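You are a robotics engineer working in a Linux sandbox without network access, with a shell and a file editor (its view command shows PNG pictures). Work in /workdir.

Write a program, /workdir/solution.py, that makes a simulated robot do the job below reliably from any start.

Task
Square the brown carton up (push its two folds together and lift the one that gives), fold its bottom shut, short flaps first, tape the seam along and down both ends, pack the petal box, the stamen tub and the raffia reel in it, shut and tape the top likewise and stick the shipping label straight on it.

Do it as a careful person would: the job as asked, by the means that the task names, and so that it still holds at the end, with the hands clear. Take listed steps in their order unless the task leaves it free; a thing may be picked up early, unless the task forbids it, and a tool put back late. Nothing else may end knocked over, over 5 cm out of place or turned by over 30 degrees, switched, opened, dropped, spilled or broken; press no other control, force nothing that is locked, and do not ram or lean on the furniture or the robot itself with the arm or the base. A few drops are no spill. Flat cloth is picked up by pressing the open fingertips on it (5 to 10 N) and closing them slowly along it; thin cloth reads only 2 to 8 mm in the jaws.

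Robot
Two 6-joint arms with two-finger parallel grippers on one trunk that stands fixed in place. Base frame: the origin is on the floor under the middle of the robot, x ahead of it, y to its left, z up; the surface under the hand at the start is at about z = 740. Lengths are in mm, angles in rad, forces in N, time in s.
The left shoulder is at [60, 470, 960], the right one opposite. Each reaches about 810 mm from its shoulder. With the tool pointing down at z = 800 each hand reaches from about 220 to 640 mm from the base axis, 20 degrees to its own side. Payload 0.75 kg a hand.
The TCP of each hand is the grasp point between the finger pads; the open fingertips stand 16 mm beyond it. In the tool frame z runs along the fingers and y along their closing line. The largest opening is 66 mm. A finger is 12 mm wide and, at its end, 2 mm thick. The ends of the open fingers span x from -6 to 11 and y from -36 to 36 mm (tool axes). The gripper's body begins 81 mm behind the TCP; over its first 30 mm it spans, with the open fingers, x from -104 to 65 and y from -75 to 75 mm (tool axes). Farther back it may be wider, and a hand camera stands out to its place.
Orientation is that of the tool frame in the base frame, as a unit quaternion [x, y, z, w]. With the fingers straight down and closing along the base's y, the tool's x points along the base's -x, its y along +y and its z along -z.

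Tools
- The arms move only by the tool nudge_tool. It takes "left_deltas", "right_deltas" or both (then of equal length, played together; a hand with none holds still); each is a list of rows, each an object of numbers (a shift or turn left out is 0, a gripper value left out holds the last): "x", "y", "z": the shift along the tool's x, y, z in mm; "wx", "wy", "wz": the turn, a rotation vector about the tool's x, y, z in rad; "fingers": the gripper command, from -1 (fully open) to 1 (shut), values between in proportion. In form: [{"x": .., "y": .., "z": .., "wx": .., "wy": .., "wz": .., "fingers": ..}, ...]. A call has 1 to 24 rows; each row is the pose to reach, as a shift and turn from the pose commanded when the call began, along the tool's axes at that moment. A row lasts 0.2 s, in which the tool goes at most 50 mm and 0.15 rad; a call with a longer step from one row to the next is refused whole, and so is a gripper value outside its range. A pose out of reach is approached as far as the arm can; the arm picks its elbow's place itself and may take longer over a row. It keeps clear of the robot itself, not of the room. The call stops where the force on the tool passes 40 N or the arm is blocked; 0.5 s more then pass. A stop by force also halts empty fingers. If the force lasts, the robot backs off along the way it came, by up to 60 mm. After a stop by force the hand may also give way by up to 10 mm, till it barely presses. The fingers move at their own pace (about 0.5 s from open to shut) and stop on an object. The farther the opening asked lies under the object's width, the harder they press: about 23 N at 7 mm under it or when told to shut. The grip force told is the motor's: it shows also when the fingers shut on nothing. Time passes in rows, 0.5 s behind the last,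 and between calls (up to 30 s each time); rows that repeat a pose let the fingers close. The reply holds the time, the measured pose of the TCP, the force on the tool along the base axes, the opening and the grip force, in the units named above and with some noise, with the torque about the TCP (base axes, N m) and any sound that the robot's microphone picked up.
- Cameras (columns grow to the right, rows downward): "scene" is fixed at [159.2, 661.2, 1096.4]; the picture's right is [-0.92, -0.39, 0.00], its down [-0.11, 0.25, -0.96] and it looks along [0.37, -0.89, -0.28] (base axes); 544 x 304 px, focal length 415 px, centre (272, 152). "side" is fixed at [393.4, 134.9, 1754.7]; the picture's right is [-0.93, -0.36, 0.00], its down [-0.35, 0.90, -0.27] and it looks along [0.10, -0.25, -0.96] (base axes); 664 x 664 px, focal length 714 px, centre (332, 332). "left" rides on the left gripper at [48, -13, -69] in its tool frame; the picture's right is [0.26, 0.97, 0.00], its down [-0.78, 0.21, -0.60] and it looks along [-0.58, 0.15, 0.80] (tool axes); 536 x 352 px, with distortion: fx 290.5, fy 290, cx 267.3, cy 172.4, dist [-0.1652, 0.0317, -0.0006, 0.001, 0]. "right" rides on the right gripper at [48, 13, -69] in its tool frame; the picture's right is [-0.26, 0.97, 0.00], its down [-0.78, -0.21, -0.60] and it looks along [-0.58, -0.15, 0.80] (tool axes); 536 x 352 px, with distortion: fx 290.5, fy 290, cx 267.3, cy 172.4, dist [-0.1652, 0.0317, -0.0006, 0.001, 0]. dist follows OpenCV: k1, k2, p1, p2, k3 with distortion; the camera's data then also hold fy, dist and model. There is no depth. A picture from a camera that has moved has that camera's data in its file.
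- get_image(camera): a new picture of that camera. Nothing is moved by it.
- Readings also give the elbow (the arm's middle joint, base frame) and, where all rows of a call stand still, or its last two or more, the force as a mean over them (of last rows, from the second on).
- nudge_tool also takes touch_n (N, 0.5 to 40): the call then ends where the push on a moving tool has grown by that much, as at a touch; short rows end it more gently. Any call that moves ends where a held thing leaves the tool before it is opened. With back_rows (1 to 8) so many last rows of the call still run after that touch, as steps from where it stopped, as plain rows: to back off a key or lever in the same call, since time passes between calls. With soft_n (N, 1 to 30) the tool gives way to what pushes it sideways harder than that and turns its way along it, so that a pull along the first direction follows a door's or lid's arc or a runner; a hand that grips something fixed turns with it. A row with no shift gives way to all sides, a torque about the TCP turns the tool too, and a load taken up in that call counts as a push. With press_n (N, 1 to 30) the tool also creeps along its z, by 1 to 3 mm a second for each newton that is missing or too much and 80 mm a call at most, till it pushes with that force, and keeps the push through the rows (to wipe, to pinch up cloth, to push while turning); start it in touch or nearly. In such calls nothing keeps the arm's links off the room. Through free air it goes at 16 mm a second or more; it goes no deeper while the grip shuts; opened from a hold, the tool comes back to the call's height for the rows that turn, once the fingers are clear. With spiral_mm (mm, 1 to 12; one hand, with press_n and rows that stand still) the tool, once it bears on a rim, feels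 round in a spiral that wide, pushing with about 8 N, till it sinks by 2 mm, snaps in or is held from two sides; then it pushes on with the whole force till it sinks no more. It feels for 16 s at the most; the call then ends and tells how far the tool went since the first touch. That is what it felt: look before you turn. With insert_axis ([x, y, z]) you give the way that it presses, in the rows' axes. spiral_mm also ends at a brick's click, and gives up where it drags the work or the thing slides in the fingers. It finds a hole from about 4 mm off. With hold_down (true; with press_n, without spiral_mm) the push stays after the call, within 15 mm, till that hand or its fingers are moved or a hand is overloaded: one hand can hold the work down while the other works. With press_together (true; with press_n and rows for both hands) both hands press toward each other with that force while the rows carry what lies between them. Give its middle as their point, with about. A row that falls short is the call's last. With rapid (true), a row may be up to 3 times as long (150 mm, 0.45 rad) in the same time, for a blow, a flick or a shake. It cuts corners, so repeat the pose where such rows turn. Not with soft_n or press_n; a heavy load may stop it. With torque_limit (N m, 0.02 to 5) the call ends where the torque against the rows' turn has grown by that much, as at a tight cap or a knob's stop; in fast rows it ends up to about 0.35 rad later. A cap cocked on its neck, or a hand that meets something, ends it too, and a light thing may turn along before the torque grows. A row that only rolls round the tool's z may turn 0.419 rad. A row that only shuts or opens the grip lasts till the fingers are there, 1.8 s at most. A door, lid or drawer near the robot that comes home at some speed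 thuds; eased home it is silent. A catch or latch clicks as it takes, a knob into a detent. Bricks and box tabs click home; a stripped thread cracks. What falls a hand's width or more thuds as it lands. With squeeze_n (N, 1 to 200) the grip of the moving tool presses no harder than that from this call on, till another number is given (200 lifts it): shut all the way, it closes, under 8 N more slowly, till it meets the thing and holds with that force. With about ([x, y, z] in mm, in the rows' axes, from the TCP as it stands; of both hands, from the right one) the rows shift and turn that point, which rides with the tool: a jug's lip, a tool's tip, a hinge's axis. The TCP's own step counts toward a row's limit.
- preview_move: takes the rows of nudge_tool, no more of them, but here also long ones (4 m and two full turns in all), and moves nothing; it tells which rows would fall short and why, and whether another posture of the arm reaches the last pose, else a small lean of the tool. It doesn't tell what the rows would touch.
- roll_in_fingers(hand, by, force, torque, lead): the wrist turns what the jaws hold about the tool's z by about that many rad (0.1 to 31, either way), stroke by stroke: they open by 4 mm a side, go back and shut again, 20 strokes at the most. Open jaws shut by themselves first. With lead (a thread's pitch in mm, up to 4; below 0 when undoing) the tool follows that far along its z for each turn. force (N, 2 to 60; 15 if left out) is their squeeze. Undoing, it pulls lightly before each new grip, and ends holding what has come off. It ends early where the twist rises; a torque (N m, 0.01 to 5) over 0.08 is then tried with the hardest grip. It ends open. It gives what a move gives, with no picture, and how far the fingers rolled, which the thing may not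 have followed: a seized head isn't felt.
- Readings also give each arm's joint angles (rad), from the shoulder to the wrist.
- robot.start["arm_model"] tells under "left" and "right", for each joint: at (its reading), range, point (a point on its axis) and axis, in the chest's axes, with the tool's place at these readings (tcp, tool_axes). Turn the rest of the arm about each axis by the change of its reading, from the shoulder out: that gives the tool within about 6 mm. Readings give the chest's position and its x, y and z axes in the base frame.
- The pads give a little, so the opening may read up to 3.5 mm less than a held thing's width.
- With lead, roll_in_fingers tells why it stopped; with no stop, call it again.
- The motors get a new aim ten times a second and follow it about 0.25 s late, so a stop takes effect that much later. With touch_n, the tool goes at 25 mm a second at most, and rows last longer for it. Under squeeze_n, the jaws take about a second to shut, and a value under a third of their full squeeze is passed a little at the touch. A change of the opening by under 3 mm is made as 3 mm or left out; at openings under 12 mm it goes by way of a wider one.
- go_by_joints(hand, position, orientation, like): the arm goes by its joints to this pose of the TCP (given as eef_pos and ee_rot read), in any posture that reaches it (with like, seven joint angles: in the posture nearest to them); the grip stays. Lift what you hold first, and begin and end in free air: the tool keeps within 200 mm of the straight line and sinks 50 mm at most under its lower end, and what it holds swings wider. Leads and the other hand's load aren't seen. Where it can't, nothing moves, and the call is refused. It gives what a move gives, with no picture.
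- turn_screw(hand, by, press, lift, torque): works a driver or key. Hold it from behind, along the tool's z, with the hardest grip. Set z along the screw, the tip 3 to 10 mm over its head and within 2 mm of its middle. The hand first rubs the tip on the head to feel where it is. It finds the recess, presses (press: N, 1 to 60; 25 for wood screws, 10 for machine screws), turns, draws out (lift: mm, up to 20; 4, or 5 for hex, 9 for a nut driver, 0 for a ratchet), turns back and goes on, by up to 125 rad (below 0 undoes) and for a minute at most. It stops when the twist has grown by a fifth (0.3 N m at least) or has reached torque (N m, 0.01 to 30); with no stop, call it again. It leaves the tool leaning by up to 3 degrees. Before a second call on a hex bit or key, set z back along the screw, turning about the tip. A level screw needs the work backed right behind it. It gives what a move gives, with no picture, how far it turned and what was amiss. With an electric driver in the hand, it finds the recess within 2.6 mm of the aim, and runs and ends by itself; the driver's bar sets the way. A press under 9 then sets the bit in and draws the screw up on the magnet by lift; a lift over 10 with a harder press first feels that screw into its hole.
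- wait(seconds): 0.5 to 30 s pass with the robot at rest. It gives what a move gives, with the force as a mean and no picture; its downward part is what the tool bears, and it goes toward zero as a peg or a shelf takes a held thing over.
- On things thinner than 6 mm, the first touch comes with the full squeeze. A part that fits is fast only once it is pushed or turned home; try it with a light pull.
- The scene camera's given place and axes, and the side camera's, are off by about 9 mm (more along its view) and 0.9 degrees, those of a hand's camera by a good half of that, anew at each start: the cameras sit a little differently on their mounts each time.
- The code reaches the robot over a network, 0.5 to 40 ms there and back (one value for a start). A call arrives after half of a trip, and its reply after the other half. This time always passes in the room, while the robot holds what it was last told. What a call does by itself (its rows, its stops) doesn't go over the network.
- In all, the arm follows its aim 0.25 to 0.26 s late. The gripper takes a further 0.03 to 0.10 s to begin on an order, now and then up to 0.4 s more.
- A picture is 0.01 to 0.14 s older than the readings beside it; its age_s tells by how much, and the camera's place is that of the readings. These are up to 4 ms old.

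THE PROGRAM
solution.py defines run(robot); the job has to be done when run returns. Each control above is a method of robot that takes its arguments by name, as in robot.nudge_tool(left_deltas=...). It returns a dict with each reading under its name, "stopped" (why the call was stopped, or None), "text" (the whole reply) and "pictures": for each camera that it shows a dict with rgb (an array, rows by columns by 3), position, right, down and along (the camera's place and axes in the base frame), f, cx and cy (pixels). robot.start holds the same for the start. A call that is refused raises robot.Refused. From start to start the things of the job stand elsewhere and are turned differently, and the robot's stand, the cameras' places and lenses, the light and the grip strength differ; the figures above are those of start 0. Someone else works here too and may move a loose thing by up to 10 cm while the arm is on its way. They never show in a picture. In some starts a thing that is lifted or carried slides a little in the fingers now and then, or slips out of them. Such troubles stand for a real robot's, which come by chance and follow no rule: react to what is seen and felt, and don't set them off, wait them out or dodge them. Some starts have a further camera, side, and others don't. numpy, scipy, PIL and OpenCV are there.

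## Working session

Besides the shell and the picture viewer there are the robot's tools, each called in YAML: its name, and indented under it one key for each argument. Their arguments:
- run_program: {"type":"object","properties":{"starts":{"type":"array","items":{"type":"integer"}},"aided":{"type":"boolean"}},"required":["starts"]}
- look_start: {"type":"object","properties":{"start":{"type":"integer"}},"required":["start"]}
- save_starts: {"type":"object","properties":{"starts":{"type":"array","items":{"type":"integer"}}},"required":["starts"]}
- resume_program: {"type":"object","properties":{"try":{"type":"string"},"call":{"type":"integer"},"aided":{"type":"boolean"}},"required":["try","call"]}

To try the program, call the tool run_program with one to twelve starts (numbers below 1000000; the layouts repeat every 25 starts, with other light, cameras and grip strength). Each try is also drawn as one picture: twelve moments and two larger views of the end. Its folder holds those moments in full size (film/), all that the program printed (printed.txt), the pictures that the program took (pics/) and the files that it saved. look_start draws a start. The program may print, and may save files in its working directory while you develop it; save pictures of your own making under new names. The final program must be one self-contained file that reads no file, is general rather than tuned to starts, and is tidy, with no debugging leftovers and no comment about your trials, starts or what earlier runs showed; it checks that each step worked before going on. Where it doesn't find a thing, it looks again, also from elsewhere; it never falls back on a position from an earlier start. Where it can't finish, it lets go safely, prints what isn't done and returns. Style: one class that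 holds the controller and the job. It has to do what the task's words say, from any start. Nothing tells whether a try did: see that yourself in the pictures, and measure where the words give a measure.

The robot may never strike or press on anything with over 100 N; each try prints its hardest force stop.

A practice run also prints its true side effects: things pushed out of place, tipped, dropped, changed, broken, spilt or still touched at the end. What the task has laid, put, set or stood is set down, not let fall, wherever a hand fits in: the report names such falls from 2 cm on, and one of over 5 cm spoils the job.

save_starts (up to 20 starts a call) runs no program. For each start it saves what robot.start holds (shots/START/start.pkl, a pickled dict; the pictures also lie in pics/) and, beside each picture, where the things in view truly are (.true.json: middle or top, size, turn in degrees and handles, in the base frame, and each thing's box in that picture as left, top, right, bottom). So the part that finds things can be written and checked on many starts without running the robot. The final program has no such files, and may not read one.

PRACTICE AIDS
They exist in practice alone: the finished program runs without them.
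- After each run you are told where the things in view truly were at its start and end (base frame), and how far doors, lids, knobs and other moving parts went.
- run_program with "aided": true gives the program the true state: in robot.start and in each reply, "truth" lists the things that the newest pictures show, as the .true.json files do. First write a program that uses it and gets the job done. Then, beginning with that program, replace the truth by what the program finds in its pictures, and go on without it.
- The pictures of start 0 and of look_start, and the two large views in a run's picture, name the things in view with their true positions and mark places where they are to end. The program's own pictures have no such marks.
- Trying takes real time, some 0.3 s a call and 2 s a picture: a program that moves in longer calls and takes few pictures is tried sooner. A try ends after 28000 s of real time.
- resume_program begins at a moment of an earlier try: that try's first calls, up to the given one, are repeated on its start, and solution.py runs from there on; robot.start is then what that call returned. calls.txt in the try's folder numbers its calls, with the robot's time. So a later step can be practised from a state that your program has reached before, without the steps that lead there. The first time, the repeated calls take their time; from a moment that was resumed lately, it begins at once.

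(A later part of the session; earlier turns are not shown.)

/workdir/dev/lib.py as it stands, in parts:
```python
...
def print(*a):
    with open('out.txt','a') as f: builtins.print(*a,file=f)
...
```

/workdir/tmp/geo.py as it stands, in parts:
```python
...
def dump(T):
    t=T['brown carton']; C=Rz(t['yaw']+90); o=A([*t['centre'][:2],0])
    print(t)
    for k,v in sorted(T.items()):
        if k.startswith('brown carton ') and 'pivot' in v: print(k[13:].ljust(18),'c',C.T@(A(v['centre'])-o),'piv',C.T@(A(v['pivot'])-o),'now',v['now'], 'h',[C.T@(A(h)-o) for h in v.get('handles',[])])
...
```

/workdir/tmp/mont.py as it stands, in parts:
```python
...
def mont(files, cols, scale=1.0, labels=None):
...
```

```bash
cd /workdir
mkdir -p dev/job; cat > dev/job/a_geom.py <<'E'
"""Squares a flat carton, shuts and tapes its bottom, packs it, shuts and tapes its top and labels it."""
import cv2
import numpy as np
from scipy.spatial.transform import Rotation

HANDS = ('left', 'right')
OPEN, SHUT = -1.0, 1.0
TABLE = 740.0


# ---------------------------------------------------------------- geometry (mm, degrees)

def vec(*values):
    return np.array(values, float)


def unit(v):
    return np.asarray(v, float) / np.linalg.norm(v)


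def sin(degrees):
    return np.sin(np.radians(degrees))


def cos(degrees):
    return np.cos(np.radians(degrees))


def wrap(degrees, period=360.0):
    return (degrees + period / 2) % period - period / 2


def heading(v):
    return np.degrees(np.arctan2(v[1], v[0]))


def rx(a):
    c, s = cos(a), sin(a)
    return np.array([[1, 0, 0], [0, c, -s], [0, s, c]])


def ry(a):
    c, s = cos(a), sin(a)
    return np.array([[c, 0, s], [0, 1, 0], [-s, 0, c]])


def rz(a):
    c, s = cos(a), sin(a)
    return np.array([[c, -s, 0], [s, c, 0], [0, 0, 1]])


def rotvec(R):
    return Rotation.from_matrix(R).as_rotvec()


def rotmat(w):
    return Rotation.from_rotvec(w).as_matrix()


def frame(z, x):
    """The frame with this z axis whose x axis is nearest to x."""
    z = unit(z)
    x = unit(np.asarray(x, float) - z * np.dot(x, z))
    return np.column_stack([x, np.cross(z, x), z])


UP = vec(0, 0, 1)
DOWN = frame(-UP, [-1, 0, 0])


def tool(azimuth, tilt, roll=0.0):
    """Fingers leaning from straight down toward an azimuth, camera underneath, then rolled."""
    return rz(azimuth) @ ry(-tilt) @ DOWN @ rz(roll)


# ---------------------------------------------------------------- the arms (joint angles in rad)

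SHOULDER = {'left': vec(60, 470, 960), 'right': vec(60, -470, 960)}
MIRROR = {'left': -1.0, 'right': 1.0}
UPPER_ARM, FOREARM, HAND_LENGTH = vec(59.55, 0, 300), 300.0, 199.7
LOWEST = vec(-3.054, -1.815, 0.035, -3.054, -1.8326, -3.054)
HIGHEST = vec(3.054, 1.2217, 3.1067, 3.054, 2.199, 3.054)
FRICTION_BAND = vec(4, 16, 8, 2, 3, 1.5) * 1e-3
STIFFNESS = vec(165, 320, 350, 90, 170, 15) * 1e3
SAG_PER_TORQUE = vec(0, 3.6, 1.9, 15, 13, 0) * 1e-6
FLANGE = ry(90)
CAMERA_PLACE = {'left': vec(48, -13, -69), 'right': vec(48, 13, -69)}
CAMERA_AXES = {'left': frame([-0.5767, 0.1545, 0.8022], [0.2588, 0.9659, 0]),
               'right': frame([-0.5767, -0.1545, 0.8022], [-0.2588, 0.9659, 0])}


def chain(hand, q):
    """The TCP, the tool's axes, and a point and the direction of each joint's axis."""
    m, a = MIRROR[hand], np.degrees(q)
    waist = rz(m * a[0])
    upper = waist @ ry(a[1])
    fore = upper @ ry(a[2] - 90)
    rolled = fore @ rx(m * a[3])
    R = rolled @ ry(a[4]) @ rx(m * a[5]) @ FLANGE
    shoulder = SHOULDER[hand]
    elbow = shoulder + upper @ UPPER_ARM
    wrist = elbow + FOREARM * fore[:, 0]
    points = np.array([shoulder, shoulder, elbow, wrist, wrist, wrist])
    axes = np.array([m * UP, waist[:, 1], waist[:, 1], m * fore[:, 0], rolled[:, 1], m * R[:, 2]])
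    return wrist + HAND_LENGTH * R[:, 2], R, points, axes


def forward(hand, q):
    return chain(hand, q)[:2]


def inverse(hand, p, R, near):
    """The joint angles for a pose in the wrist posture nearest to `near`; None if the arm is too short."""
    m, d = MIRROR[hand], p - HAND_LENGTH * R[:, 2] - SHOULDER[hand]
    reach, upper = np.linalg.norm(d), np.linalg.norm(UPPER_ARM)
    if not 50 < reach < upper + FOREARM:
        return None
    waist, rise = np.arctan2(d[1], d[0]), np.arctan2(d[2], np.hypot(d[0], d[1]))
    at_shoulder = np.arccos((upper ** 2 + reach ** 2 - FOREARM ** 2) / (2 * upper * reach))
    at_wrist = np.arccos((FOREARM ** 2 + reach ** 2 - upper ** 2) / (2 * FOREARM * reach))
    shoulder = np.pi / 2 - rise - at_shoulder - np.arctan2(UPPER_ARM[0], UPPER_ARM[2])
    pitch = at_wrist - rise
    M = (rz(np.degrees(waist)) @ ry(np.degrees(pitch))).T @ R @ FLANGE.T
    postures = [vec(m * waist, shoulder, pitch + np.pi / 2 - shoulder, m * np.arctan2(s * M[1, 0], -s * M[2, 0]),
                    s * np.arccos(np.clip(M[0, 0], -1, 1)), m * np.arctan2(s * M[0, 1], s * M[0, 2])) for s in (1, -1)]
    return min(postures, key=lambda q: np.abs(q - near).sum())


def droop(hand, q, push):
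    """How far the soft joints rest from their command under the arm's weight while the TCP exerts `push`."""
    p, R, points, axes = chain(hand, q)
    shoulder, elbow, wrist = points[1:4]
    weights = [(7.8, (shoulder + elbow) / 2, 2), (7.4, (elbow + wrist) / 2, 3), (7.8, wrist + 90 * R[:, 2], 6)]
    own = sum((np.cross(at - points, -weight * UP) * axes).sum(1) * (np.arange(6) < joints)
              for weight, at, joints in weights)
    return own * SAG_PER_TORQUE - (np.cross(p - points, push) * axes).sum(1) / STIFFNESS


# ---------------------------------------------------------------- the things, as lists of convex solids

LENGTH, WIDTH, CARD = 240.0, 170.0, 3.7
FLAP, SLOT = 86.0, 3.3
HINGE = (50.7, 47.0)
CUBE = np.array([[x, y, z] for x in (-.5, .5) for y in (-.5, .5) for z in (-.5, .5)])


def carton_plates(corner, flaps):
    """The carton's plates about its middle: long walls along x, the tube along z, `corner` degrees between the walls.

    `flaps` holds how far the flaps are folded in, at the +z end and then the -z end, for the sides -y, +x, +y, -x.
    """
    long, short = vec(LENGTH, 0, 0), WIDTH * vec(cos(corner), sin(corner), 0)
    plates = []
    for side, (edge, middle) in enumerate([(long, -short / 2), (short, long / 2), (-long, short / 2), (-short, -long / 2)]):
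        along = unit(edge)
        out, hinge = vec(along[1], -along[0], 0), HINGE[side % 2]
        middle = middle + out * CARD / 2
        plates.append(middle + CUBE @ np.array([edge, CARD * out, 2 * hinge * UP]))
        for end, angle in ((1, flaps[side]), (-1, flaps[4 + side])):
            way, normal = end * cos(angle) * UP - sin(angle) * out, end * sin(angle) * UP + cos(angle) * out
            plates.append(middle + end * hinge * UP + FLAP / 2 * way
                          + CUBE @ np.array([edge - 2 * SLOT * along, CARD * normal, FLAP * way]))
    return np.array(plates)


def lying_pose(x, y, yaw, corner):
    """The middle and axes of the tube lying on a long wall, given that wall's middle; +z is the carton's bottom."""
    axes = rz(yaw) @ np.array([[0, 0, -1], [-1, 0, 0], [0, 1, 0]])
    return vec(x, y, TABLE + CARD) + axes @ vec(cos(corner), sin(corner), 0) * WIDTH / 2, axes


# ---------------------------------------------------------------- pictures

FOCAL, CANVAS = 290.0, (620, 400)
CENTRE = vec(*CANVAS) / 2
FINGERS = ([(0, 108), (222, 102), (228, 140), (100, 400), (0, 400)], [(388, 158), (425, 152), (620, 255), (620, 400), (420, 400)])


def project(camera, points):
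    place, axes = camera
    local = (points - place) @ axes
    return CENTRE + FOCAL * local[..., :2] / np.maximum(local[..., 2:], 15.0)


def unproject(camera, pixels, height):
    """Where the rays through these pixels meet a level plane."""
    place, axes = camera
    pixels = np.asarray(pixels, float)
    rays = np.concatenate([(pixels - CENTRE) / FOCAL, np.ones_like(pixels[..., :1])], -1) @ axes.T
    return place + rays * (height - place[2]) / np.minimum(rays[..., 2:], -1e-3)


def sample(image, pixels):
    grid = pixels.astype(np.float32).reshape(len(pixels), -1, 2)
    return cv2.remap(image, grid[..., 0], grid[..., 1], cv2.INTER_LINEAR).reshape(pixels.shape[:-1])


def outline(camera, solids, spacing=7.0):
    """Points on the solids' joint outline: two vertex numbers, the share between them, and the outward normal."""
    corners = project(camera, solids).astype(np.float32)
    cover, marks = np.zeros(CANVAS[::-1], np.uint8), []
    for k, pixels in enumerate(corners):
        hull = cv2.convexHull(pixels, returnPoints=False)[:, 0]
        cv2.fillConvexPoly(cover, np.round(pixels[hull] * 16).astype(np.int32), 1, shift=4)
        for i, j in zip(hull, np.roll(hull, -1)):
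            step = pixels[j] - pixels[i]
            count = min(int(np.hypot(*step) / spacing + 0.6), 80)
            if count:
                normal = vec(step[1], -step[0]) / np.hypot(*step)
                marks += [(k * len(pixels) + i, k * len(pixels) + j, (n + 0.5) / count, *normal) for n in range(count)]
    marks = np.array(marks).reshape(-1, 5)
    if not len(marks):
        return marks
    beyond = locate(camera, solids, marks) + 2.0 * marks[:, 3:]
    return marks[sample(cover.astype(np.float32), beyond[:, None])[:, 0] < 0.5]


def locate(camera, solids, marks):
    vertices, share = solids.reshape(-1, 3), marks[:, 2:3]
    return project(camera, (1 - share) * vertices[marks[:, 0].astype(int)] + share * vertices[marks[:, 1].astype(int)])


def find_edges(inside, clear, pixels, normals, reach):
    """How far along each normal the nearest step out of `inside` lies; nan where there is none in clear view."""
    steps = np.arange(-reach - 4, reach + 5)
    line = pixels[:, None] + steps[:, None] * normals[:, None]
    level, usable = sample(inside, line), sample(clear, line) > 0.99
    n = 2 * reach + 1
    before, after = level[:, 4:n + 4], level[:, 5:n + 5]
    found = ((before >= 0.5) & (after < 0.5) & (level[:, 2:n + 2] > 0.6) & (level[:, 7:n + 7] < 0.4)
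             & usable[:, 2:n + 2] & usable[:, 5:n + 5] & usable[:, 8:n + 8])
    offsets = np.where(found, steps[4:n + 4] + (before - 0.5) / np.maximum(before - after, 1e-3), np.inf)
    nearest = offsets[np.arange(len(pixels)), np.abs(offsets).argmin(1)]
    return np.where(np.isfinite(nearest), nearest, np.nan)
E
sed -i "s/^    d.move(left=\[(None,None,1)\]\*2.*$//" dev/e31.py; cat > tmp/design.py <<'E'
import sys; exec(open('dev/job/a_geom.py').read()); import pickle
np.set_printoptions(precision=2,suppress=True,linewidth=170)
def look_pose(h,pos,target,az):
    C=frame(target-pos,[-sin(az),cos(az),0])@rx(-10); R=C@CAMERA_AXES[h].T
    return pos-R@CAMERA_PLACE[h],R
SP=np.r_[vec(25,10,10,60,50,50)*1e-3,[10]*3,[5]*3,[0.009]*3]
def cam(h,q,x):
    p,R=forward(h,q+x[:6]); return p+x[6:9]+R@(CAMERA_PLACE[h]+x[9:12]),R@CAMERA_AXES[h]@rotmat(x[12:15])
def sol(c): 
    o,A=lying_pose(*c,2); return o+carton_plates(2,[0]*8)@A.T
rng=np.random.default_rng(0)
carts=[(400,-20,-10),(520,-250,20),(460,-140,0)]
for h in HANDS:
    clear=np.ones(CANVAS[::-1],np.float32); clear[:14]=clear[-14:]=0; clear[:,:14]=clear[:,-14:]=0
    for f in FINGERS: cv2.fillPoly(clear,[np.array(f,np.int32)],0)
    if h=='right': clear=clear[:,::-1].copy()
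    cand=[]
    while len(cand)<260:
        pos=np.round(rng.uniform([200,-300 if h=='left' else -560,1020],[560,200 if h=='left' else 100,1300]),-1); az=round(rng.uniform(-180,180),-1); H=[];qs=[]
        for c in carts:
            o,_=lying_pose(*c,2); p,R=look_pose(h,pos,o,az); q=inverse(h,p,R,vec(0,0,1,0,1,0))
            if q is None or not((q>LOWEST+0.25).all() and (q<HIGHEST-0.25).all()) or q[2]<0.45 or abs(q[3])>1.9 or q[4]<0.15: break
            w=chain(h,q)[2][3]
            if p[2]<960 or p[0]>540 or p[0]<220 or w[0]<180 or w[0]>540: break
            S=sol(c); c0=cam(h,q,np.zeros(15)); m=outline(c0,S); px=locate(c0,S,m); k=sample(clear,px[:,None])[:,0]>0.9; m=m[k]; px=px[k]
            if len(m)<50: break
            J=np.array([((locate(cam(h,q,np.eye(15)[i]*SP[i]*0.01),S,m)-px)*m[:,3:]).sum(1)*100 for i in range(15)]).T
            H.append(J.T@J/2.0**2); qs.append(q)
        else: cand.append((pos,az,H,qs))
    G=[]
    while len(G)<60:
        q=inverse(h,rng.uniform([300,-300,760],[600,100,1000]),tool(rng.uniform(-80,20)*-MIRROR[h],rng.uniform(0,65),rng.uniform(-90,90)),vec(0,0,1,0,1,0))
        if q is None: continue
        G.append(np.array([(forward(h,q+np.eye(15)[i][:6]*SP[i]*.01)[0]+np.eye(15)[i][6:9]*SP[i]*.01-forward(h,q)[0])*100 for i in range(15)]).T)
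    G=np.vstack(G); GG=G.T@G/60
    def cost(sel): return np.mean([np.trace(np.linalg.solve(np.eye(15)+sum(cand[i][2][k] for i in sel),GG)) for k in range(3)])**.5
    for n in (5,6,8):
        sel=list(range(n))
        for it in range(3):
            for j in range(n): sel[j]=min(range(len(cand)),key=lambda i:cost(sel[:j]+[i]+sel[j+1:]) if i not in sel[:j]+sel[j+1:] else 99)
        print(h,n,cost(sel))
        if n==6:
            for i in sorted(sel,key=lambda i:cand[i][3][2][5]): print('  ',cand[i][0],cand[i][1],cand[i][3][2])
E
time python3 tmp/design.py
```

```text
left 5 1.6191844072914192
left 6 1.4300727956365296
   [ 300.  -90. 1070.] 140.0 [ 1.29  0.54  1.35 -1.08  0.58 -2.07]
   [ 500.  180. 1030.] -110.0 [ 0.56  0.54  1.09  0.44  1.24 -1.57]
   [ 240.  160. 1020.] -50.0 [ 1.01 -0.03  1.96  0.1   0.66 -0.29]
   [ 220.  -20. 1030.] -30.0 [ 1.24  0.55  1.07 -0.15  1.17  0.4 ]
   [ 470.   30. 1050.] 60.0 [0.6  0.79 1.   1.2  1.14 0.98]
   [ 250.  190. 1270.] 120.0 [ 0.91 -0.53  2.02  0.35  0.49  2.53]
left 8 1.2356335889594814
right 5 1.2248788096916674
right 6 1.037978918846258
   [ 450. -110. 1040.] 170.0 [ 0.96  0.56  1.23 -0.67  1.46 -2.22]
   [ 260. -500. 1080.] 90.0 [-0.03 -0.67  2.31  0.2   1.12 -1.68]
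   [ 250. -370. 1030.] -90.0 [-0.2  -0.47  2.77  1.43  0.98  0.13]
   [ 200.  -40. 1030.] -0.0 [ 1.25  0.51  1.16 -0.34  1.78  1.23]
   [ 250. -180. 1040.] -60.0 [ 0.88 -0.18  2.1  -0.13  0.82  1.53]
   [ 540. -470. 1100.] -130.0 [-0.28  0.37  1.47  0.96  1.55  1.6 ]
right 8 0.8547937192903733
real	0m9.643s
user	0m9.205s
sys	0m0.138s
```

```bash
cd /workdir; sed -i 's/for n in (5,6,8)/for n in (8,)/; s/if n==6/if n==8/; s/<260/<500/' tmp/design.py; python3 tmp/design.py
```

```text
left 8 1.194499915245604
   [ 350.  -70. 1060.] 170.0 [ 1.24  0.61  1.2  -0.87  0.7  -1.83]
   [ 500.  180. 1030.] -110.0 [ 0.56  0.54  1.09  0.44  1.24 -1.57]
   [ 220.   60. 1020.] 20.0 [1.01 0.15 1.86 0.66 0.5  0.23]
   [ 220.  -20. 1030.] -30.0 [ 1.24  0.55  1.07 -0.15  1.17  0.4 ]
   [ 210.   60. 1090.] 50.0 [ 1.03 -0.02  2.02  1.12  0.34  0.57]
   [ 470.   30. 1050.] 60.0 [0.6  0.79 1.   1.2  1.14 0.98]
   [ 540.  140. 1080.] 150.0 [0.48 0.43 1.48 1.24 0.78 2.15]
   [ 250.  190. 1270.] 120.0 [ 0.91 -0.53  2.02  0.35  0.49  2.53]
right 8 0.7649200786577707
   [ 530. -160. 1060.] 180.0 [ 0.7   0.56  1.04 -0.3   1.47 -2.75]
   [ 350.  -30. 1050.] -170.0 [ 1.24  0.56  1.28 -0.89  1.54 -2.27]
   [ 260. -480. 1020.] 90.0 [ 0.05 -0.64  2.5   0.25  0.85 -1.62]
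   [ 420. -210. 1060.] 10.0 [0.56 0.66 0.9  0.08 1.93 0.16]
   [ 270. -420. 1040.] -100.0 [-0.47 -0.32  2.7   1.35  1.23  0.22]
   [ 210. -160. 1060.] 20.0 [ 1.12  0.14  1.63 -0.3   1.54  0.73]
   [ 500. -500. 1050.] -110.0 [-0.38  0.48  1.59  1.07  1.66  0.99]
   [ 230. -210. 1100.] -80.0 [ 0.88 -0.47  2.24 -0.08  0.76  1.87]
```

```bash
cd /workdir; cat > dev/job/b_core.py <<'E'


# ---------------------------------------------------------------- the controller and the job

# Joint offsets, shoulder shift, camera shift and camera turn: how far each may be off.
ERROR_SPREAD = np.r_[vec(25, 10, 10, 60, 50, 50) * 1e-3, [10.0] * 3, [5.0] * 3, [0.009] * 3]
# Camera places and spins that show those errors best.
SURVEY = {'right': [(420, -210, 1060, 10), (210, -160, 1060, 20), (230, -210, 1100, -80), (500, -500, 1050, -110),
                    (270, -420, 1040, -100), (260, -480, 1020, 90), (350, -30, 1050, -170), (530, -160, 1060, 180)],
          'left': [(220, -20, 1030, -30), (350, -70, 1060, 170), (500, 180, 1030, -110), (220, 60, 1020, 20),
                   (210, 60, 1090, 50), (470, 30, 1050, 60), (540, 140, 1080, 150), (250, 190, 1270, 120)]}
PARK = {'left': vec(300, 330, 1060), 'right': vec(300, -540, 1060)}
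USUAL = vec(0, 0, 1, 0, 1, 0)


class CartonPacker:
    """Holds the arms' controller, the vision and the steps of the job."""

    def __init__(self, robot):
        self.robot = robot
        self.reading = dict(robot.start)
        self.error = {hand: np.zeros(15) for hand in HANDS}
        self.slack = {hand: np.zeros(6) for hand in HANDS}
        self.push = {hand: np.zeros(3) for hand in HANDS}
        self.grip = {hand: OPEN for hand in HANDS}
        self.table_tone = {hand: vec(-0.07, 0.0) for hand in HANDS}
        self.joints, self.aim, self.command = {}, {}, {}
        self.anchor(*HANDS)

    # ------------------------------------------------------------ moving

    def call(self, name, **arguments):
        reply = getattr(self.robot, name)(**arguments)
        self.reading.update(reply)
        return reply

    def read_joints(self, hand):
        return np.delete(np.asarray(self.reading[hand + '_joint angles'], float), 2)

    def place_of(self, hand, q):
        p, R = forward(hand, q)
        return p + self.error[hand][6:9], R

    def pose(self, hand):
        """Where the tool truly is."""
        return self.place_of(hand, self.read_joints(hand) + self.error[hand][:6])

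    def force(self, hand):
        return np.asarray(self.reading[hand + '_wrist_force'], float)

    def opening(self, hand):
        return self.reading[hand + '_gripper_width']

    def solve(self, hand, p, R, near=None, margin=0.01):
        """The true joint angles for a pose; None if it is out of reach."""
        q = inverse(hand, p - self.error[hand][6:9], R, self.joints[hand] if near is None else near)
        if q is not None:
            read = q - self.error[hand][:6]
            if (read > LOWEST + margin).all() and (read < HIGHEST - margin).all():
                return q
        return None

    def order(self, hand, q, slack):
        """The joint command under which the arm comes to rest at the true angles q."""
        asked = q - self.error[hand][:6] + FRICTION_BAND * slack - droop(hand, q, self.push[hand])
        return np.clip(asked, LOWEST + 0.003, HIGHEST - 0.003)

    def anchor(self, *hands):
        """Takes the measured pose of a hand in free air as its aim, which clears any drift."""
        for hand in hands:
            self.joints[hand] = self.read_joints(hand) + self.error[hand][:6]
            self.aim[hand] = self.pose(hand)
            self.command[hand] = forward(hand, self.order(hand, self.joints[hand], self.slack[hand]))

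    def travel(self, hand, p, R, near=USUAL):
        """Goes through free air by the joints."""
        q = self.solve(hand, p, R, near)
        if q is None:
            raise RuntimeError(f'a place is out of the {hand} arm\'s reach')
        slack = np.clip((q - self.joints[hand]) / 0.004, -1, 1)
        asked = self.order(hand, q, slack)
        place, axes = forward(hand, asked)
        self.call('go_by_joints', hand=hand, position=place.tolist(), like=np.insert(asked, 2, 0).tolist(),
                  orientation=Rotation.from_matrix(axes).as_quat().tolist())
        self.joints[hand], self.aim[hand], self.command[hand], self.slack[hand] = q, (p, R), (place, axes), slack

    def stations(self, hand, state, goal, count):
        """The states of one arm, row by row, on its way to a waypoint: joint angles, or (place, axes, grip)."""
        (p0, R0), q0 = state['aim'], state['joints']
        for k in range(1, count + 1):
            if isinstance(goal, np.ndarray):
                q, grip = q0 + (goal - q0) * k / count, state['grip']
                aim = self.place_of(hand, q)
            else:
                p, R, grip = goal
                aim = p0 + (p - p0) * k / count, R0 @ rotmat(rotvec(R0.T @ R) * k / count)
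                q = self.solve(hand, *aim, state['joints'])
                if q is None:
                    raise RuntimeError(f'a place is out of the {hand} arm\'s reach')
            slack = np.clip(state['slack'] + (q - state['joints']) / 0.004, -1, 1)
            state = dict(aim=aim, joints=q, slack=slack, grip=grip, command=forward(hand, self.order(hand, q, slack)))
            yield state

    def rows(self, ways, step, turn):
        """Cuts the hands' waypoints, which they pass together, into rows that the robot accepts."""
        rows = [{hand: {key: getattr(self, key)[hand] for key in ('aim', 'joints', 'slack', 'grip', 'command')} for hand in ways}]
        for index in range(max(map(len, ways.values()))):
            goals, count = {}, 1.0
            for hand, way in ways.items():
                state, goal = rows[-1][hand], way[index] if index < len(way) else ()
                if isinstance(goal, np.ndarray):
                    count = max(count, np.abs(goal - state['joints']).max() / 0.08 * 35 / step)
                else:
                    kept = (*state['aim'], state['grip'])
                    goal = [old if new is None else new for new, old in zip((*goal, None, None, None), kept)]
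                    count = max(count, np.linalg.norm(goal[0] - kept[0]) / step,
                                np.degrees(np.linalg.norm(rotvec(kept[1].T @ goal[1]))) / turn)
                goals[hand] = goal
            count = int(np.ceil(count - 1e-9))
            for states in zip(*[self.stations(hand, rows[-1][hand], goals[hand], count) for hand in ways]):
                last, jumps = rows[-1], {}
                for hand, state in zip(ways, states):
                    (p0, R0), (p1, R1) = last[hand]['command'], state['command']
                    jumps[hand] = p0, R0, p1 - p0, rotvec(R0.T @ R1)
                parts = 1 + int(max(max(np.linalg.norm(d) / 49, np.linalg.norm(w) / 0.148) for _, _, d, w in jumps.values()))
                rows += [{hand: {**state, 'command': (p + d * k / parts, R @ rotmat(w * k / parts))}
                          for (hand, (p, R, d, w)), state in zip(jumps.items(), states)} for k in range(1, parts + 1)]
        return rows[1:]

    def move(self, left=None, right=None, step=35.0, turn=7.0, **options):
        """Moves one or both hands through waypoints; tells whether they got through without a stop."""
        ways = {hand: way if isinstance(way, list) else [way] for hand, way in zip(HANDS, (left, right)) if way is not None}
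        rows = self.rows(ways, step, turn)
        for first in range(0, len(rows), 24):
            part, deltas = rows[first:first + 24], {}
            for hand in ways:
                p0, R0 = self.command[hand]
                deltas[hand + '_deltas'] = [
                    dict(zip(('x', 'y', 'z', 'wx', 'wy', 'wz', 'fingers'), map(float, (
                        *(row[hand]['command'][0] - p0) @ R0, *rotvec(R0.T @ row[hand]['command'][1]), row[hand]['grip']))))
                    for row in part]
            reply = self.call('nudge_tool', **deltas, **options)
            for hand in ways:
                for key, value in part[-1][hand].items():
                    getattr(self, key)[hand] = value
            if reply['stopped'] or 'out of reach' in reply['text']:
                for hand in ways:
                    self.slack[hand] = np.zeros(6)
                self.anchor(*ways)
                return False
        return True

    # ------------------------------------------------------------ seeing

    def view(self, hand):
        """A picture of a hand's camera, freed of distortion, as brightness and two colour ratios."""
        picture = self.call('get_image', camera=hand)['pictures'][hand]
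        lens = np.array([[picture['f'], 0, picture['cx']], [0, picture['fy'], picture['cy']], [0, 0, 1]])
        ideal = np.array([[FOCAL, 0, CENTRE[0]], [0, FOCAL, CENTRE[1]], [0, 0, 1]])
        grid = cv2.initUndistortRectifyMap(lens, np.asarray(picture['dist']), None, ideal, CANVAS, cv2.CV_32FC1)
        rgb = cv2.remap(cv2.GaussianBlur(picture['rgb'].astype(np.float32), (0, 0), 0.7), *grid, cv2.INTER_LINEAR)
        free = np.ones(CANVAS[::-1], np.float32)
        for wedge in FINGERS:
            cv2.fillPoly(free, [np.array(wedge, np.int32)], 0)
        free = free[:, ::int(-MIRROR[hand])] * (cv2.remap(np.ones(picture['rgb'].shape[:2], np.float32), *grid, cv2.INTER_LINEAR) > 0.99)
        light, logs = rgb.mean(2), np.log(rgb + 4)
        q = self.read_joints(hand)
        p, R = forward(hand, q)
        axes = np.column_stack([picture['right'], picture['down'], picture['along']])
        return dict(hand=hand, joints=q, mount=((picture['position'] - p) @ R, R.T @ axes), light=light,
                    tone=logs[..., ::2] - logs[..., 1:2], free=free, clear=free * (light > 30))

    def camera(self, view, error=None):
        """The true place and axes of the camera that took a view."""
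        error = self.error[view['hand']] if error is None else error
        p, R = forward(view['hand'], view['joints'] + error[:6])
        return p + error[6:9] + R @ (view['mount'][0] + error[9:12]), R @ view['mount'][1] @ rotmat(error[12:15])

    def aim_camera(self, hand, place, target, spin):
        """The tool pose that has the camera at a place with the target in the gap between the fingers."""
        R = frame(target - place, [-sin(spin), cos(spin), 0]) @ rx(-10) @ CAMERA_AXES[hand].T
        return place - R @ CAMERA_PLACE[hand], R

    def learn_table_tone(self, views):
        """Takes the table's colour as the reference for a camera, which cancels its colour cast."""
        hand, tones = views[0]['hand'], []
        pixels = np.mgrid[:CANVAS[0]:4, :CANVAS[1]:4].T
        for view in views:
            x, y, _ = np.moveaxis(unproject(self.camera(view), pixels, TABLE), -1, 0)
            tone, light = view['tone'][::4, ::4], view['light'][::4, ::4]
            tones.append(tone[(view['free'][::4, ::4] > 0) & (light > 45) & (light < 140) & (x > 380) & (x < 680)
                              & (y > -650) & (y < 400) & (np.abs(tone - (-0.07, 0)).max(2) < 0.18)])
        self.table_tone[hand] = np.median(np.concatenate(tones), 0)

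    def shows(self, view, colour):
        """Per pixel, from 0 to 1, how much it has the colour of a thing."""
        red, blue = np.moveaxis(view['tone'] - self.table_tone[view['hand']], -1, 0)
        if colour == 'card':
            share = np.minimum((red - blue) / 0.66, -blue / 0.3)
        return np.clip(share, 0, 1).astype(np.float32)

    def fit(self, views, colour, scene, guess, spread, reaches):
        """Fits the outline of a model to the views; `scene(x)` gives its solids and the cameras.

        Returns the parameters, their uncertainty, and how many outline points lie on an edge and how many don't.
        """
        guess, spread, size = np.asarray(guess, float), np.asarray(spread, float), len(guess)
        maps, x = [self.shows(view, colour) for view in views], np.zeros(size)
        for reach in reaches:
            solids, cameras = scene(guess + x * spread)
            sights, misses, in_view = [], [], 0
            for view, camera, inside in zip(views, cameras, maps):
                marks = outline(camera, solids)
                if len(marks):
                    pixels = locate(camera, solids, marks)
                    offsets = find_edges(inside, view['clear'], pixels, marks[:, 3:], reach)
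                    in_view += np.sum(sample(view['clear'], (pixels + 4 * marks[:, 3:])[:, None]) > 0.99)
                    marks = marks[np.isfinite(offsets)]
                    misses += list(offsets[np.isfinite(offsets)])
                sights.append(marks)

            def across(at):
                solids, cameras = scene(guess + at * spread)
                return np.concatenate([(locate(camera, solids, marks) * marks[:, 3:]).sum(1) for camera, marks in zip(cameras, sights)])

            here, misses, change = across(x), np.array(misses), np.zeros(size)
            slope = np.column_stack([(across(x + 0.01 * e) - here) / 0.01 for e in np.eye(size)])
            for scale in (0.6, 0.4, 0.3, 0.2, 0.2):
                weight = 0.5 / (1 + ((misses - slope @ change) / max(scale * reach, 0.8)) ** 2) ** 2 / max(reach / 6, 1)
                normal = slope.T * weight @ slope + np.eye(size)
                change = np.linalg.solve(normal, slope.T * weight @ misses - x)
            x = x + change
        hits = int(np.sum(np.abs(misses - slope @ change) < 1.5))
        return guess + x * spread, np.sqrt(np.diag(np.linalg.inv(normal))) * spread, hits, max(in_view - hits, 0)

    def plan_view(self, views, colour, height, cell=5.0):
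        """The views laid onto a level plane: a grid of places, and the colour's share there (nan where unseen)."""
        grid = np.stack([*np.meshgrid(np.arange(150, 800, cell), np.arange(-750, 600, cell), indexing='ij')], -1)
        points = np.concatenate([grid, np.full_like(grid[..., :1], height)], -1)
        total, count = 0, 0
        for view in views:
            pixels = project(self.camera(view), points)
            seen = sample(view['clear'], pixels) > 0.99
            total, count = total + seen * sample(self.shows(view, colour), pixels), count + seen
        return grid, np.where(count > 0, total / np.maximum(count, 1), np.nan)

    def spot_flat_carton(self, views):
        """The rough place and turn of the flat carton: the card-coloured oblong with table all round it."""
        grid, share = self.plan_view(views, 'card', TABLE + 10)
        evidence, best = np.nan_to_num(2 * share - 1).astype(np.float32), (-np.inf,)
        local = (np.mgrid[:121, :121].transpose(1, 2, 0) - 60) * 5.0
        for yaw in range(-45, 46, 5):
            beyond = (np.abs(local @ rz(yaw)[:2, :2]) - (HINGE[0] + FLAP, (LENGTH + WIDTH) / 2)).max(2)
            score = cv2.filter2D(evidence, -1, ((beyond < 0) - 1.0 * (beyond > 0) * (beyond < 35)).astype(np.float32),
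                                 borderType=cv2.BORDER_CONSTANT)
            score[grid[..., 0] < 330] = -np.inf
            if score.max() > best[0]:
                best = score.max(), grid.reshape(-1, 2)[score.argmax()], yaw
        return np.r_[best[1] + rz(best[2])[:2, 1] * WIDTH / 2, best[2]]

    def calibrate(self):
        """Finds the flat carton and, from many views of it, each arm's joint offsets and camera mount."""
        self.travel('left', PARK['left'], DOWN)
        views = []
        for place in (vec(250, -150, 1200), vec(250, -350, 1200)):
            self.travel('right', *self.aim_camera('right', place, vec(480, place[1], TABLE), 0))
            views.append(self.view('right'))
        self.learn_table_tone(views)
        rough = self.spot_flat_carton(views)
        middle, _ = lying_pose(*rough, 2)
        for hand, stations in SURVEY.items():
            for *place, spin in stations:
                pose = self.aim_camera(hand, vec(*place), middle, spin)
                if self.solve(hand, *pose, USUAL, 0.05) is not None:
                    self.travel(hand, *pose)
                    self.call('wait', seconds=0.5)
                    views.append(self.view(hand))
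            self.travel(hand, PARK[hand], DOWN)
            self.learn_table_tone([view for view in views if view['hand'] == hand])
        return self.learn_errors(views, rough)

    def learn_errors(self, views, rough):
        plates = carton_plates(2, np.zeros(8))

        def scene(x):
            middle, axes = lying_pose(*x[30:], 2)
            errors = dict(zip(HANDS, (x[:15], x[15:30])))
            return middle + plates @ axes.T, [self.camera(view, errors[view['hand']]) for view in views]

        x, doubt, hits, misses = self.fit(views, 'card', scene, np.r_[np.zeros(30), rough], np.r_[ERROR_SPREAD, ERROR_SPREAD, 50, 50, 10],
                                          (50, 50, 35, 25, 16, 10, 6, 4, 3, 3))
        self.error = dict(zip(HANDS, (x[:15], x[15:30])))
        self.anchor(*HANDS)
        return x, doubt, hits, misses
E
cat > dev/wrap.py <<'E'


# ======================================================== dev wrapper (not in the final program)
import pickle, builtins, traceback, os, time
np.set_printoptions(precision=1, suppress=True, linewidth=170)
def log(*a):
    with open('out.txt','a') as f: builtins.print(*a,file=f)
def I(v): return ','.join(str(int(round(x))) for x in np.ravel(v))
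class Dev(CartonPacker):
    verbose=False
    def __init__(s,robot):
        s.n=0; s.truth={}; s.note(robot.start); CartonPacker.__init__(s,robot)
    def note(s,r):
        for t in r.get('truth',[]): s.truth[t['name']]=t
    def save(s):
        d={k:v for k,v in s.__dict__.items() if k not in('robot','reading')}; d['reading']={k:v for k,v in s.reading.items() if k!='pictures'}
        pickle.dump(d,open(f'state{s.n}.pkl','wb'))
    def call(s,name,**kw):
        r=CartonPacker.call(s,name,**kw); s.n+=1; s.note(r)
        extra=[l for l in r['text'].split('\n') if l and not l.startswith(('left_','right_','chest','time_s','stops so far','taken')) and 'allow a turn' not in l]
        if extra: log('  TEXT',s.n,[l[:150] for l in extra])
        return r
    def show(s,hands=HANDS):
        o=f'[{s.n}]'
        for h in hands:
            p,R=s.pose(h); o+=f" {h[0]} p={I(p)} e={I(p-s.aim[h][0])} F={I(s.force(h))}"+(f" w={s.opening(h):.1f}" if s.reading[h+'_gripper_force']>1 else '')
        log(o)
    def move(s,left=None,right=None,**kw):
        ok=CartonPacker.move(s,left,right,**kw); s.save()
        if s.verbose or not ok: s.show([h for h,w in zip(HANDS,(left,right)) if w is not None])
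        return ok
    def travel(s,*a,**k):
        CartonPacker.travel(s,*a,**k); s.save()
    def view(s,hand):
        v=CartonPacker.view(s,hand); v['n']=s.n; s.save()
        pickle.dump(dict(reading=s.reading,error=s.error,tone=s.table_tone,truth=s.truth),open(f'view{s.n}.pkl','wb'))
        return v
    def look(s,cam,name=None):
        pic=s.call('get_image',camera=cam)['pictures'][cam]; s.save()
        if name: cv2.imwrite(f'{name}.png',pic['rgb'][:,:,::-1])
    def angles(s):
        g=lambda n:(f"{s.truth['brown carton '+n]['now']:.0f}" if 'brown carton '+n in s.truth else '?')
        t=s.truth.get('brown carton')
        log('    wall',g('left wall'),'bot FBLR',*[g(k+' bottom flap') for k in ('front','back','left','right')],'top',*[g(k+' top flap') for k in ('front','back','left','right')],t and (I(t['centre']),t['yaw'],t.get('tilt')))
def resume(robot,run,n):
    import glob
    d=Dev.__new__(Dev); d.__dict__.update(pickle.load(open(glob.glob(f'/workdir/runs/{run}*/state{n}.pkl')[0],'rb'))); d.robot=robot
    return d
def run(robot):
    try: main(robot)
    except Exception: log(''.join(traceback.format_exc().splitlines(True)[-9:]))
E
cat > dev/b.sh <<'E'
#!/bin/bash
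cd /workdir; cat dev/job/[a-y]_*.py dev/wrap.py "$@" > solution.py
E
chmod +x dev/b.sh; cat > dev/f1.py <<'E'
def main(robot):
    d=Dev(robot); t=time.process_time(); x,doubt,hits,misses=d.calibrate(); d.save()
    for h in HANDS: log(h,I(d.error[h][:6]*1e3),'|',I(d.error[h][6:9]),'|',I(d.error[h][9:12]),'|',I(d.error[h][12:]*1e3))
    log(x[30:],d.truth['brown carton']['centre'],d.truth['brown carton']['yaw']+90,hits,misses,doubt[30:],'n',d.n,'cpu',time.process_time()-t)
E
dev/b.sh dev/f1.py
```

```text
(no output)
```

run_program:
  starts: [9,47]
  aided: true

```text
start 9: the program ran to its end; ended at 55 s after 55 calls; force stops 0; side effects: none; picture: runs/050_start9/film.png
truly, at the start (base frame, mm): brown carton middle [433.0, -36.0, 742.0], turned -104.0 degrees; petal box middle [319.0, 286.0, 760.0], turned -106.0 degrees; brown carton inside top [390.0, -25.0, 828.0], turned -104.0 degrees; stamen tub middle [453.0, 343.0, 769.0], turned -90.0 degrees; raffia reel middle [442.0, 235.0, 765.0], turned -84.0 degrees; shipping label middle [560.0, 308.0, 815.0], turned -118.0 degrees; brown carton left bottom flap middle [354.0, 19.0, 749.0], turned to 0.0 degrees (shut 90.0, open 0.0); brown carton front bottom flap middle [342.0, -14.0, 742.0], turned to 0.0 degrees (shut 90.0, open 0.0); brown carton left wall middle [441.0, -2.0, 749.0], turned to 2.0 degrees (shut 90.0, open 0.0); brown carton back bottom flap middle [302.0, -179.0, 752.0], turned to 0.0 degrees (shut 90.0, open 0.0); brown carton back wall middle [393.0, -201.0, 752.0], turned to 178.0 degrees (shut 90.0, open 0.0); brown carton left top flap middle [529.0, -23.0, 749.0], turned to 0.0 degrees (shut 90.0, open 0.0); brown carton front top flap middle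 [524.0, -58.0, 742.0], turned to 0.0 degrees (shut 90.0, open 0.0); brown carton back top flap middle [484.0, -223.0, 752.0], turned to 0.0 degrees (shut 90.0, open 0.0); label feeder middle [583.0, 296.0, 777.0], turned -118.0 degrees; carton leaflet middle [776.0, -47.0, 873.0], turned -77.0 degrees
truly, at the end (base frame, mm): brown carton middle [433.0, -36.0, 742.0], turned -104.0 degrees; petal box middle [319.0, 286.0, 760.0], turned -106.0 degrees; brown carton inside top [390.0, -25.0, 828.0], turned -104.0 degrees; stamen tub middle [453.0, 343.0, 769.0], turned -90.0 degrees; raffia reel middle [442.0, 235.0, 765.0], turned -84.0 degrees; shipping label middle [560.0, 308.0, 815.0], turned -118.0 degrees; red tape gun middle [550.0, -487.0, 769.0], turned 9.0 degrees; label feeder middle [583.0, 296.0, 777.0], turned -118.0 degrees; brown carton left bottom flap middle [354.0, 19.0, 749.0], turned to 0.0 degrees (shut 90.0, open 0.0); brown carton right wall middle [384.0, -235.0, 745.0], turned to 2.0 degrees (shut 90.0, open 0.0)
truly, parts that move: brown carton left bottom flap turns from 90 (shut) to 0 (open) degrees: 0 at the start, 0 to 0 on the way, 0 at the end; brown carton front bottom flap turns from 90 (shut) to 0 (open) degrees: 0 at the start, 0 to 0 on the way, 0 at the end; brown carton left wall turns from 90 (shut) to 0 (open) degrees: 2 at the start, 2 to 2 on the way, 2 at the end; brown carton back bottom flap turns from 90 (shut) to 0 (open) degrees: 0 at the start, 0 to 0 on the way, 0 at the end; brown carton back wall turns from 90 (shut) to 0 (open) degrees: 178 at the start, 178 to 178 on the way, 178 at the end; brown carton left top flap turns from 90 (shut) to 0 (open) degrees: 0 at the start, 0 to 0 on the way, 0 at the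 end; brown carton front top flap turns from 90 (shut) to 0 (open) degrees: 0 at the start, 0 to 0 on the way, 0 at the end; brown carton back top flap turns from 90 (shut) to 0 (open) degrees: 0 at the start, 0 to 0 on the way, 0 at the end

start 47: the program ran to its end; ended at 55 s after 55 calls; force stops 0; side effects: none; picture: runs/050_start47/film.png
truly, at the start (base frame, mm): brown carton middle [435.0, -15.0, 742.0], turned -90.0 degrees; petal box middle [327.0, 303.0, 760.0], turned -109.0 degrees; brown carton inside top [390.0, -15.0, 828.0], turned -90.0 degrees; stamen tub middle [425.0, 315.0, 769.0], turned -90.0 degrees; raffia reel middle [425.0, 215.0, 765.0], turned -90.0 degrees; shipping label middle [549.0, 255.0, 815.0], turned -90.0 degrees; brown carton front bottom flap middle [341.0, -15.0, 742.0], turned to 0.0 degrees (shut 90.0, open 0.0); brown carton back bottom flap middle [341.0, -185.0, 752.0], turned to 0.0 degrees (shut 90.0, open 0.0); brown carton left bottom flap middle [345.0, 20.0, 749.0], turned to 0.0 degrees (shut 90.0, open 0.0); brown carton back wall middle [435.0, -185.0, 752.0], turned to 178.0 degrees (shut 90.0, open 0.0); brown carton left wall middle [435.0, 20.0, 749.0], turned to 2.0 degrees (shut 90.0, open 0.0); label feeder middle [575.0, 255.0, 777.0], turned -90.0 degrees; brown carton front top flap middle [529.0, -15.0, 742.0], turned to 0.0 degrees (shut 90.0, open 0.0); brown carton back top flap middle [529.0, -185.0, 752.0], turned to 0.0 degrees (shut 90.0, open 0.0); brown carton left top flap middle [525.0, 20.0, 749.0], turned to 0.0 degrees (shut 90.0, open 0.0); brown carton right top flap middle [525.0, -220.0, 745.0], turned to -0.0 degrees (shut 90.0, open 0.0)
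truly, at the end (base frame, mm): petal box middle [327.0, 303.0, 760.0], turned -109.0 degrees; brown carton inside top [390.0, -15.0, 828.0], turned -90.0 degrees; stamen tub middle [425.0, 315.0, 769.0], turned -90.0 degrees; raffia reel middle [425.0, 215.0, 765.0], turned -90.0 degrees; shipping label middle [549.0, 255.0, 815.0], turned -90.0 degrees; red tape gun middle [460.0, -420.0, 769.0], turned 0.0 degrees; label feeder middle [575.0, 255.0, 777.0], turned -90.0 degrees; brown carton left bottom flap middle [345.0, 20.0, 749.0], turned to 0.0 degrees (shut 90.0, open 0.0); brown carton right bottom flap middle [345.0, -220.0, 745.0], turned to -0.0 degrees (shut 90.0, open 0.0)
truly, parts that move: brown carton front bottom flap turns from 90 (shut) to 0 (open) degrees: 0 at the start, 0 to 0 on the way, 0 at the end; brown carton back bottom flap turns from 90 (shut) to 0 (open) degrees: 0 at the start, 0 to 0 on the way, 0 at the end; brown carton left bottom flap turns from 90 (shut) to 0 (open) degrees: 0 at the start, 0 to 0 on the way, 0 at the end; brown carton back wall turns from 90 (shut) to 0 (open) degrees: 178 at the start, 178 to 178 on the way, 178 at the end; brown carton left wall turns from 90 (shut) to 0 (open) degrees: 2 at the start, 2 to 2 on the way, 2 at the end; brown carton front top flap turns from 90 (shut) to 0 (open) degrees: 0 at the start, 0 to 0 on the way, 0 at the end; brown carton back top flap turns from 90 (shut) to 0 (open) degrees: 0 at the start, 0 to 0 on the way, 0 at the end; brown carton left top flap turns from 90 (shut) to 0 (open) degrees: 0 at the start, 0 to 0 on the way, 0 at the end
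```

```bash
cd /workdir; cat runs/050_*/out.txt
```

```text
left 25,12,-17,-76,-31,-24 | -7,-1,-1 | 3,-1,-4 | -1,-4,-2
right -19,5,6,57,12,-48 | 7,0,5 | -4,-5,8 | -6,1,0
[437.5 -13.6  -0.3] [435.0, -15.0, 742.0] 0.0 1712 286 [7.  8.2 0.7] n 55 cpu 1.79062115
left -24,2,4,35,22,50 | 0,-1,1 | 2,4,3 | -8,12,6
right -28,3,5,99,-26,-1 | 0,-1,6 | -10,-7,8 | -11,4,3
[435.2 -33.2 -13.7] [433.0, -36.0, 742.0] -14.0 1659 230 [7.1 8.2 0.7] n 55 cpu 1.8030292700000001
```

```bash
cd /workdir; cat > dev/off.py <<'E'
"""offline helpers: loads the job code and the views that a run saved"""
import glob,re,sys,os
exec(''.join(open(f).read() for f in sorted(glob.glob('/workdir/dev/job/[a-y]_*.py'))+['/workdir/dev/wrap.py']),globals())
log=print
class Replay:
    def __init__(s,r): s.start=r
    def get_image(s,camera): return s.start
def load(run,ns=None):
    run=glob.glob(f'/workdir/runs/{run}*')[0]
    ns=ns or sorted(int(re.findall(r'view(\d+)',f)[0]) for f in glob.glob(run+'/view*.pkl')); V=[]
    for n in ns:
        D=pickle.load(open(f'{run}/view{n}.pkl','rb')); d=CartonPacker(Replay(D['reading'])); h=list(D['reading']['pictures'])[0]
        v=d.view(h); v['n']=n; v['truth']=D['truth']; V.append(v); d.error=D['error']; d.table_tone=D['tone']
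    return d,V
def picture(v):
    g=np.exp(np.stack([v['tone'][...,1],0*v['light'],v['tone'][...,0]],-1)); g=g/g.mean(2,keepdims=True)*(v['light'][...,None]+4)-4
    return (255*np.clip(g/255,0,1)**0.8).astype(np.uint8)
def overlay(d,v,solids,colour=None,cam=None,zoom=1):
    im=cv2.resize(picture(v),None,fx=zoom,fy=zoom); cam=cam or d.camera(v); m=outline(cam,solids)
    if not len(m): return im
    px=locate(cam,solids,m); o=find_edges(d.shows(v,colour),v['clear'],px,m[:,3:],3) if colour else np.zeros(len(m))
    for p,k in zip(px,o): cv2.circle(im,tuple(np.round(((p+.5)*zoom-.5)*16).astype(int)),16,(0,255,0) if abs(k)<1.5 else (0,0,255),-1,shift=4)
    return im
sys.path.insert(0,'/workdir/tmp'); from mont import mont
E
cat > tmp/c1.py <<'E'
exec(open('dev/off.py').read())
from scipy.optimize import least_squares
def check(d,run,x):
    D=pickle.load(open(f'runs/048_{run}/D.pkl','rb'))
    P=[d.place_of('left',r['q']+d.error['left'][:6]) for r in D]; t=V[-1]['truth']['brown carton']
    def res(g): return np.ravel([ rz(t['yaw']+90-x[32]+g[3])@(p+R@g[:3]-[*x[30:32],0])+[*t['centre'][:2],0]-r['t']['centre'] for (p,R),r in zip(P,D)]+[np.r_[g[3]*5,0,0]])
    s=least_squares(res,np.zeros(4)); e=s.fun.reshape(-1,3)[:-1]; print('   check mean',e.mean(0),'std',e.std(0),'g',s.x)
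for run in ('start9','start47'):
    d,V=load('050_'+run); t=V[-1]['truth']['brown carton']; rough=[*t['centre'][:2],t['yaw']+90]
    for h in HANDS: d.learn_table_tone([v for v in V if v['hand']==h])
    x,doubt,hits,misses=d.learn_errors(V,rough); check(d,run,x)
    def scene(y):
        global FLAP,SLOT,LENGTH
        FLAP,SLOT=86+y[33],3.3+y[34]; m,a=lying_pose(*y[30:33],2); E=dict(zip(HANDS,(y[:15],y[15:30]))); C=[]
        for v in V:
            p,R=d.camera(v,E[v['hand']]); C.append((p,R*[1,1,1+y[36+(v['hand']=='right')]/100]))
        return m+(carton_plates(2,np.zeros(8))*[1+y[35]/410,1,1])@a.T+[0,0,y[38]],C
    for sp in ([3,3,3,1e-3,1e-3,1e-3],[3,3,3,1,1,1e-3]):
        y,db,hits2,mis2=d.fit(V,'card',scene,np.r_[np.zeros(30),rough,[0]*6],np.r_[ERROR_SPREAD,ERROR_SPREAD,50,50,10,sp],(50,35,20,10,6,4,3,3))
        d.error=dict(zip(HANDS,(y[:15],y[15:30]))); print(run,hits,misses,hits2,mis2,np.round(y[33:],2).tolist(),np.round(db[33:],2).tolist(),I(y[:6]*1e3),I(y[6:12])); check(d,run,y)
    FLAP,SLOT=86,3.3
    x,doubt,hits,misses=d.learn_errors(V,rough); m,a=lying_pose(*x[30:],2); S=m+carton_plates(2,np.zeros(8))@a.T
cv2.imwrite('tmp/a.png',mont([overlay(d,v,S,'card') for v in V[2::3]],2,1.0))
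E
python3 tmp/c1.py
```

```text
   check mean [ 0.1 -0.1  0. ] std [0.6 0.5 0.6] g [-10.5   1.1  -4.6  -0.5]
start9 1660 230 1671 215 [0.92, 0.21, 3.83, -0.0, 0.0, -0.0] [0.23, 0.16, 0.77, 0.0, 0.0, 0.0] -25,2,3,36,22,51 0,1,1,3,3,1
   check mean [ 0.2 -0.   0.1] std [0.6 0.5 0.6] g [-10.5   1.1  -4.4  -0.4]
start9 1660 230 1679 204 [0.75, 0.22, 3.47, -0.85, -0.05, -0.0] [0.28, 0.17, 0.86, 0.33, 0.3, 0.0] -23,1,4,36,21,54 0,2,1,4,2,0
   check mean [0.3 0.5 0.1] std [0.8 0.5 0.5] g [-10.5   1.   -3.7  -0.1]
   check mean [-0.4 -0.3 -0.4] std [0.8 0.6 0.7] g [ 8.7 -0.3  0.7 -0.3]
start47 1703 294 1807 232 [0.91, 0.35, 5.49, -0.0, 0.0, -0.0] [0.24, 0.17, 0.73, 0.0, 0.0, 0.0] 26,7,-14,-76,-34,-22 -8,0,-2,3,-2,-6
   check mean [-1.1  1.2 -0.9] std [0.7 0.4 0.4] g [ 8.6 -0.4  1.8 -0.3]
start47 1703 294 1812 232 [0.92, 0.36, 5.3, -0.56, 0.29, -0.0] [0.28, 0.17, 0.82, 0.26, 0.34, 0.0] 26,7,-15,-76,-32,-21 -8,0,-3,4,-2,-8
   check mean [-0.9  1.2 -0.8] std [0.6 0.5 0.4] g [ 8.6 -0.4  1.7 -0.2]
```

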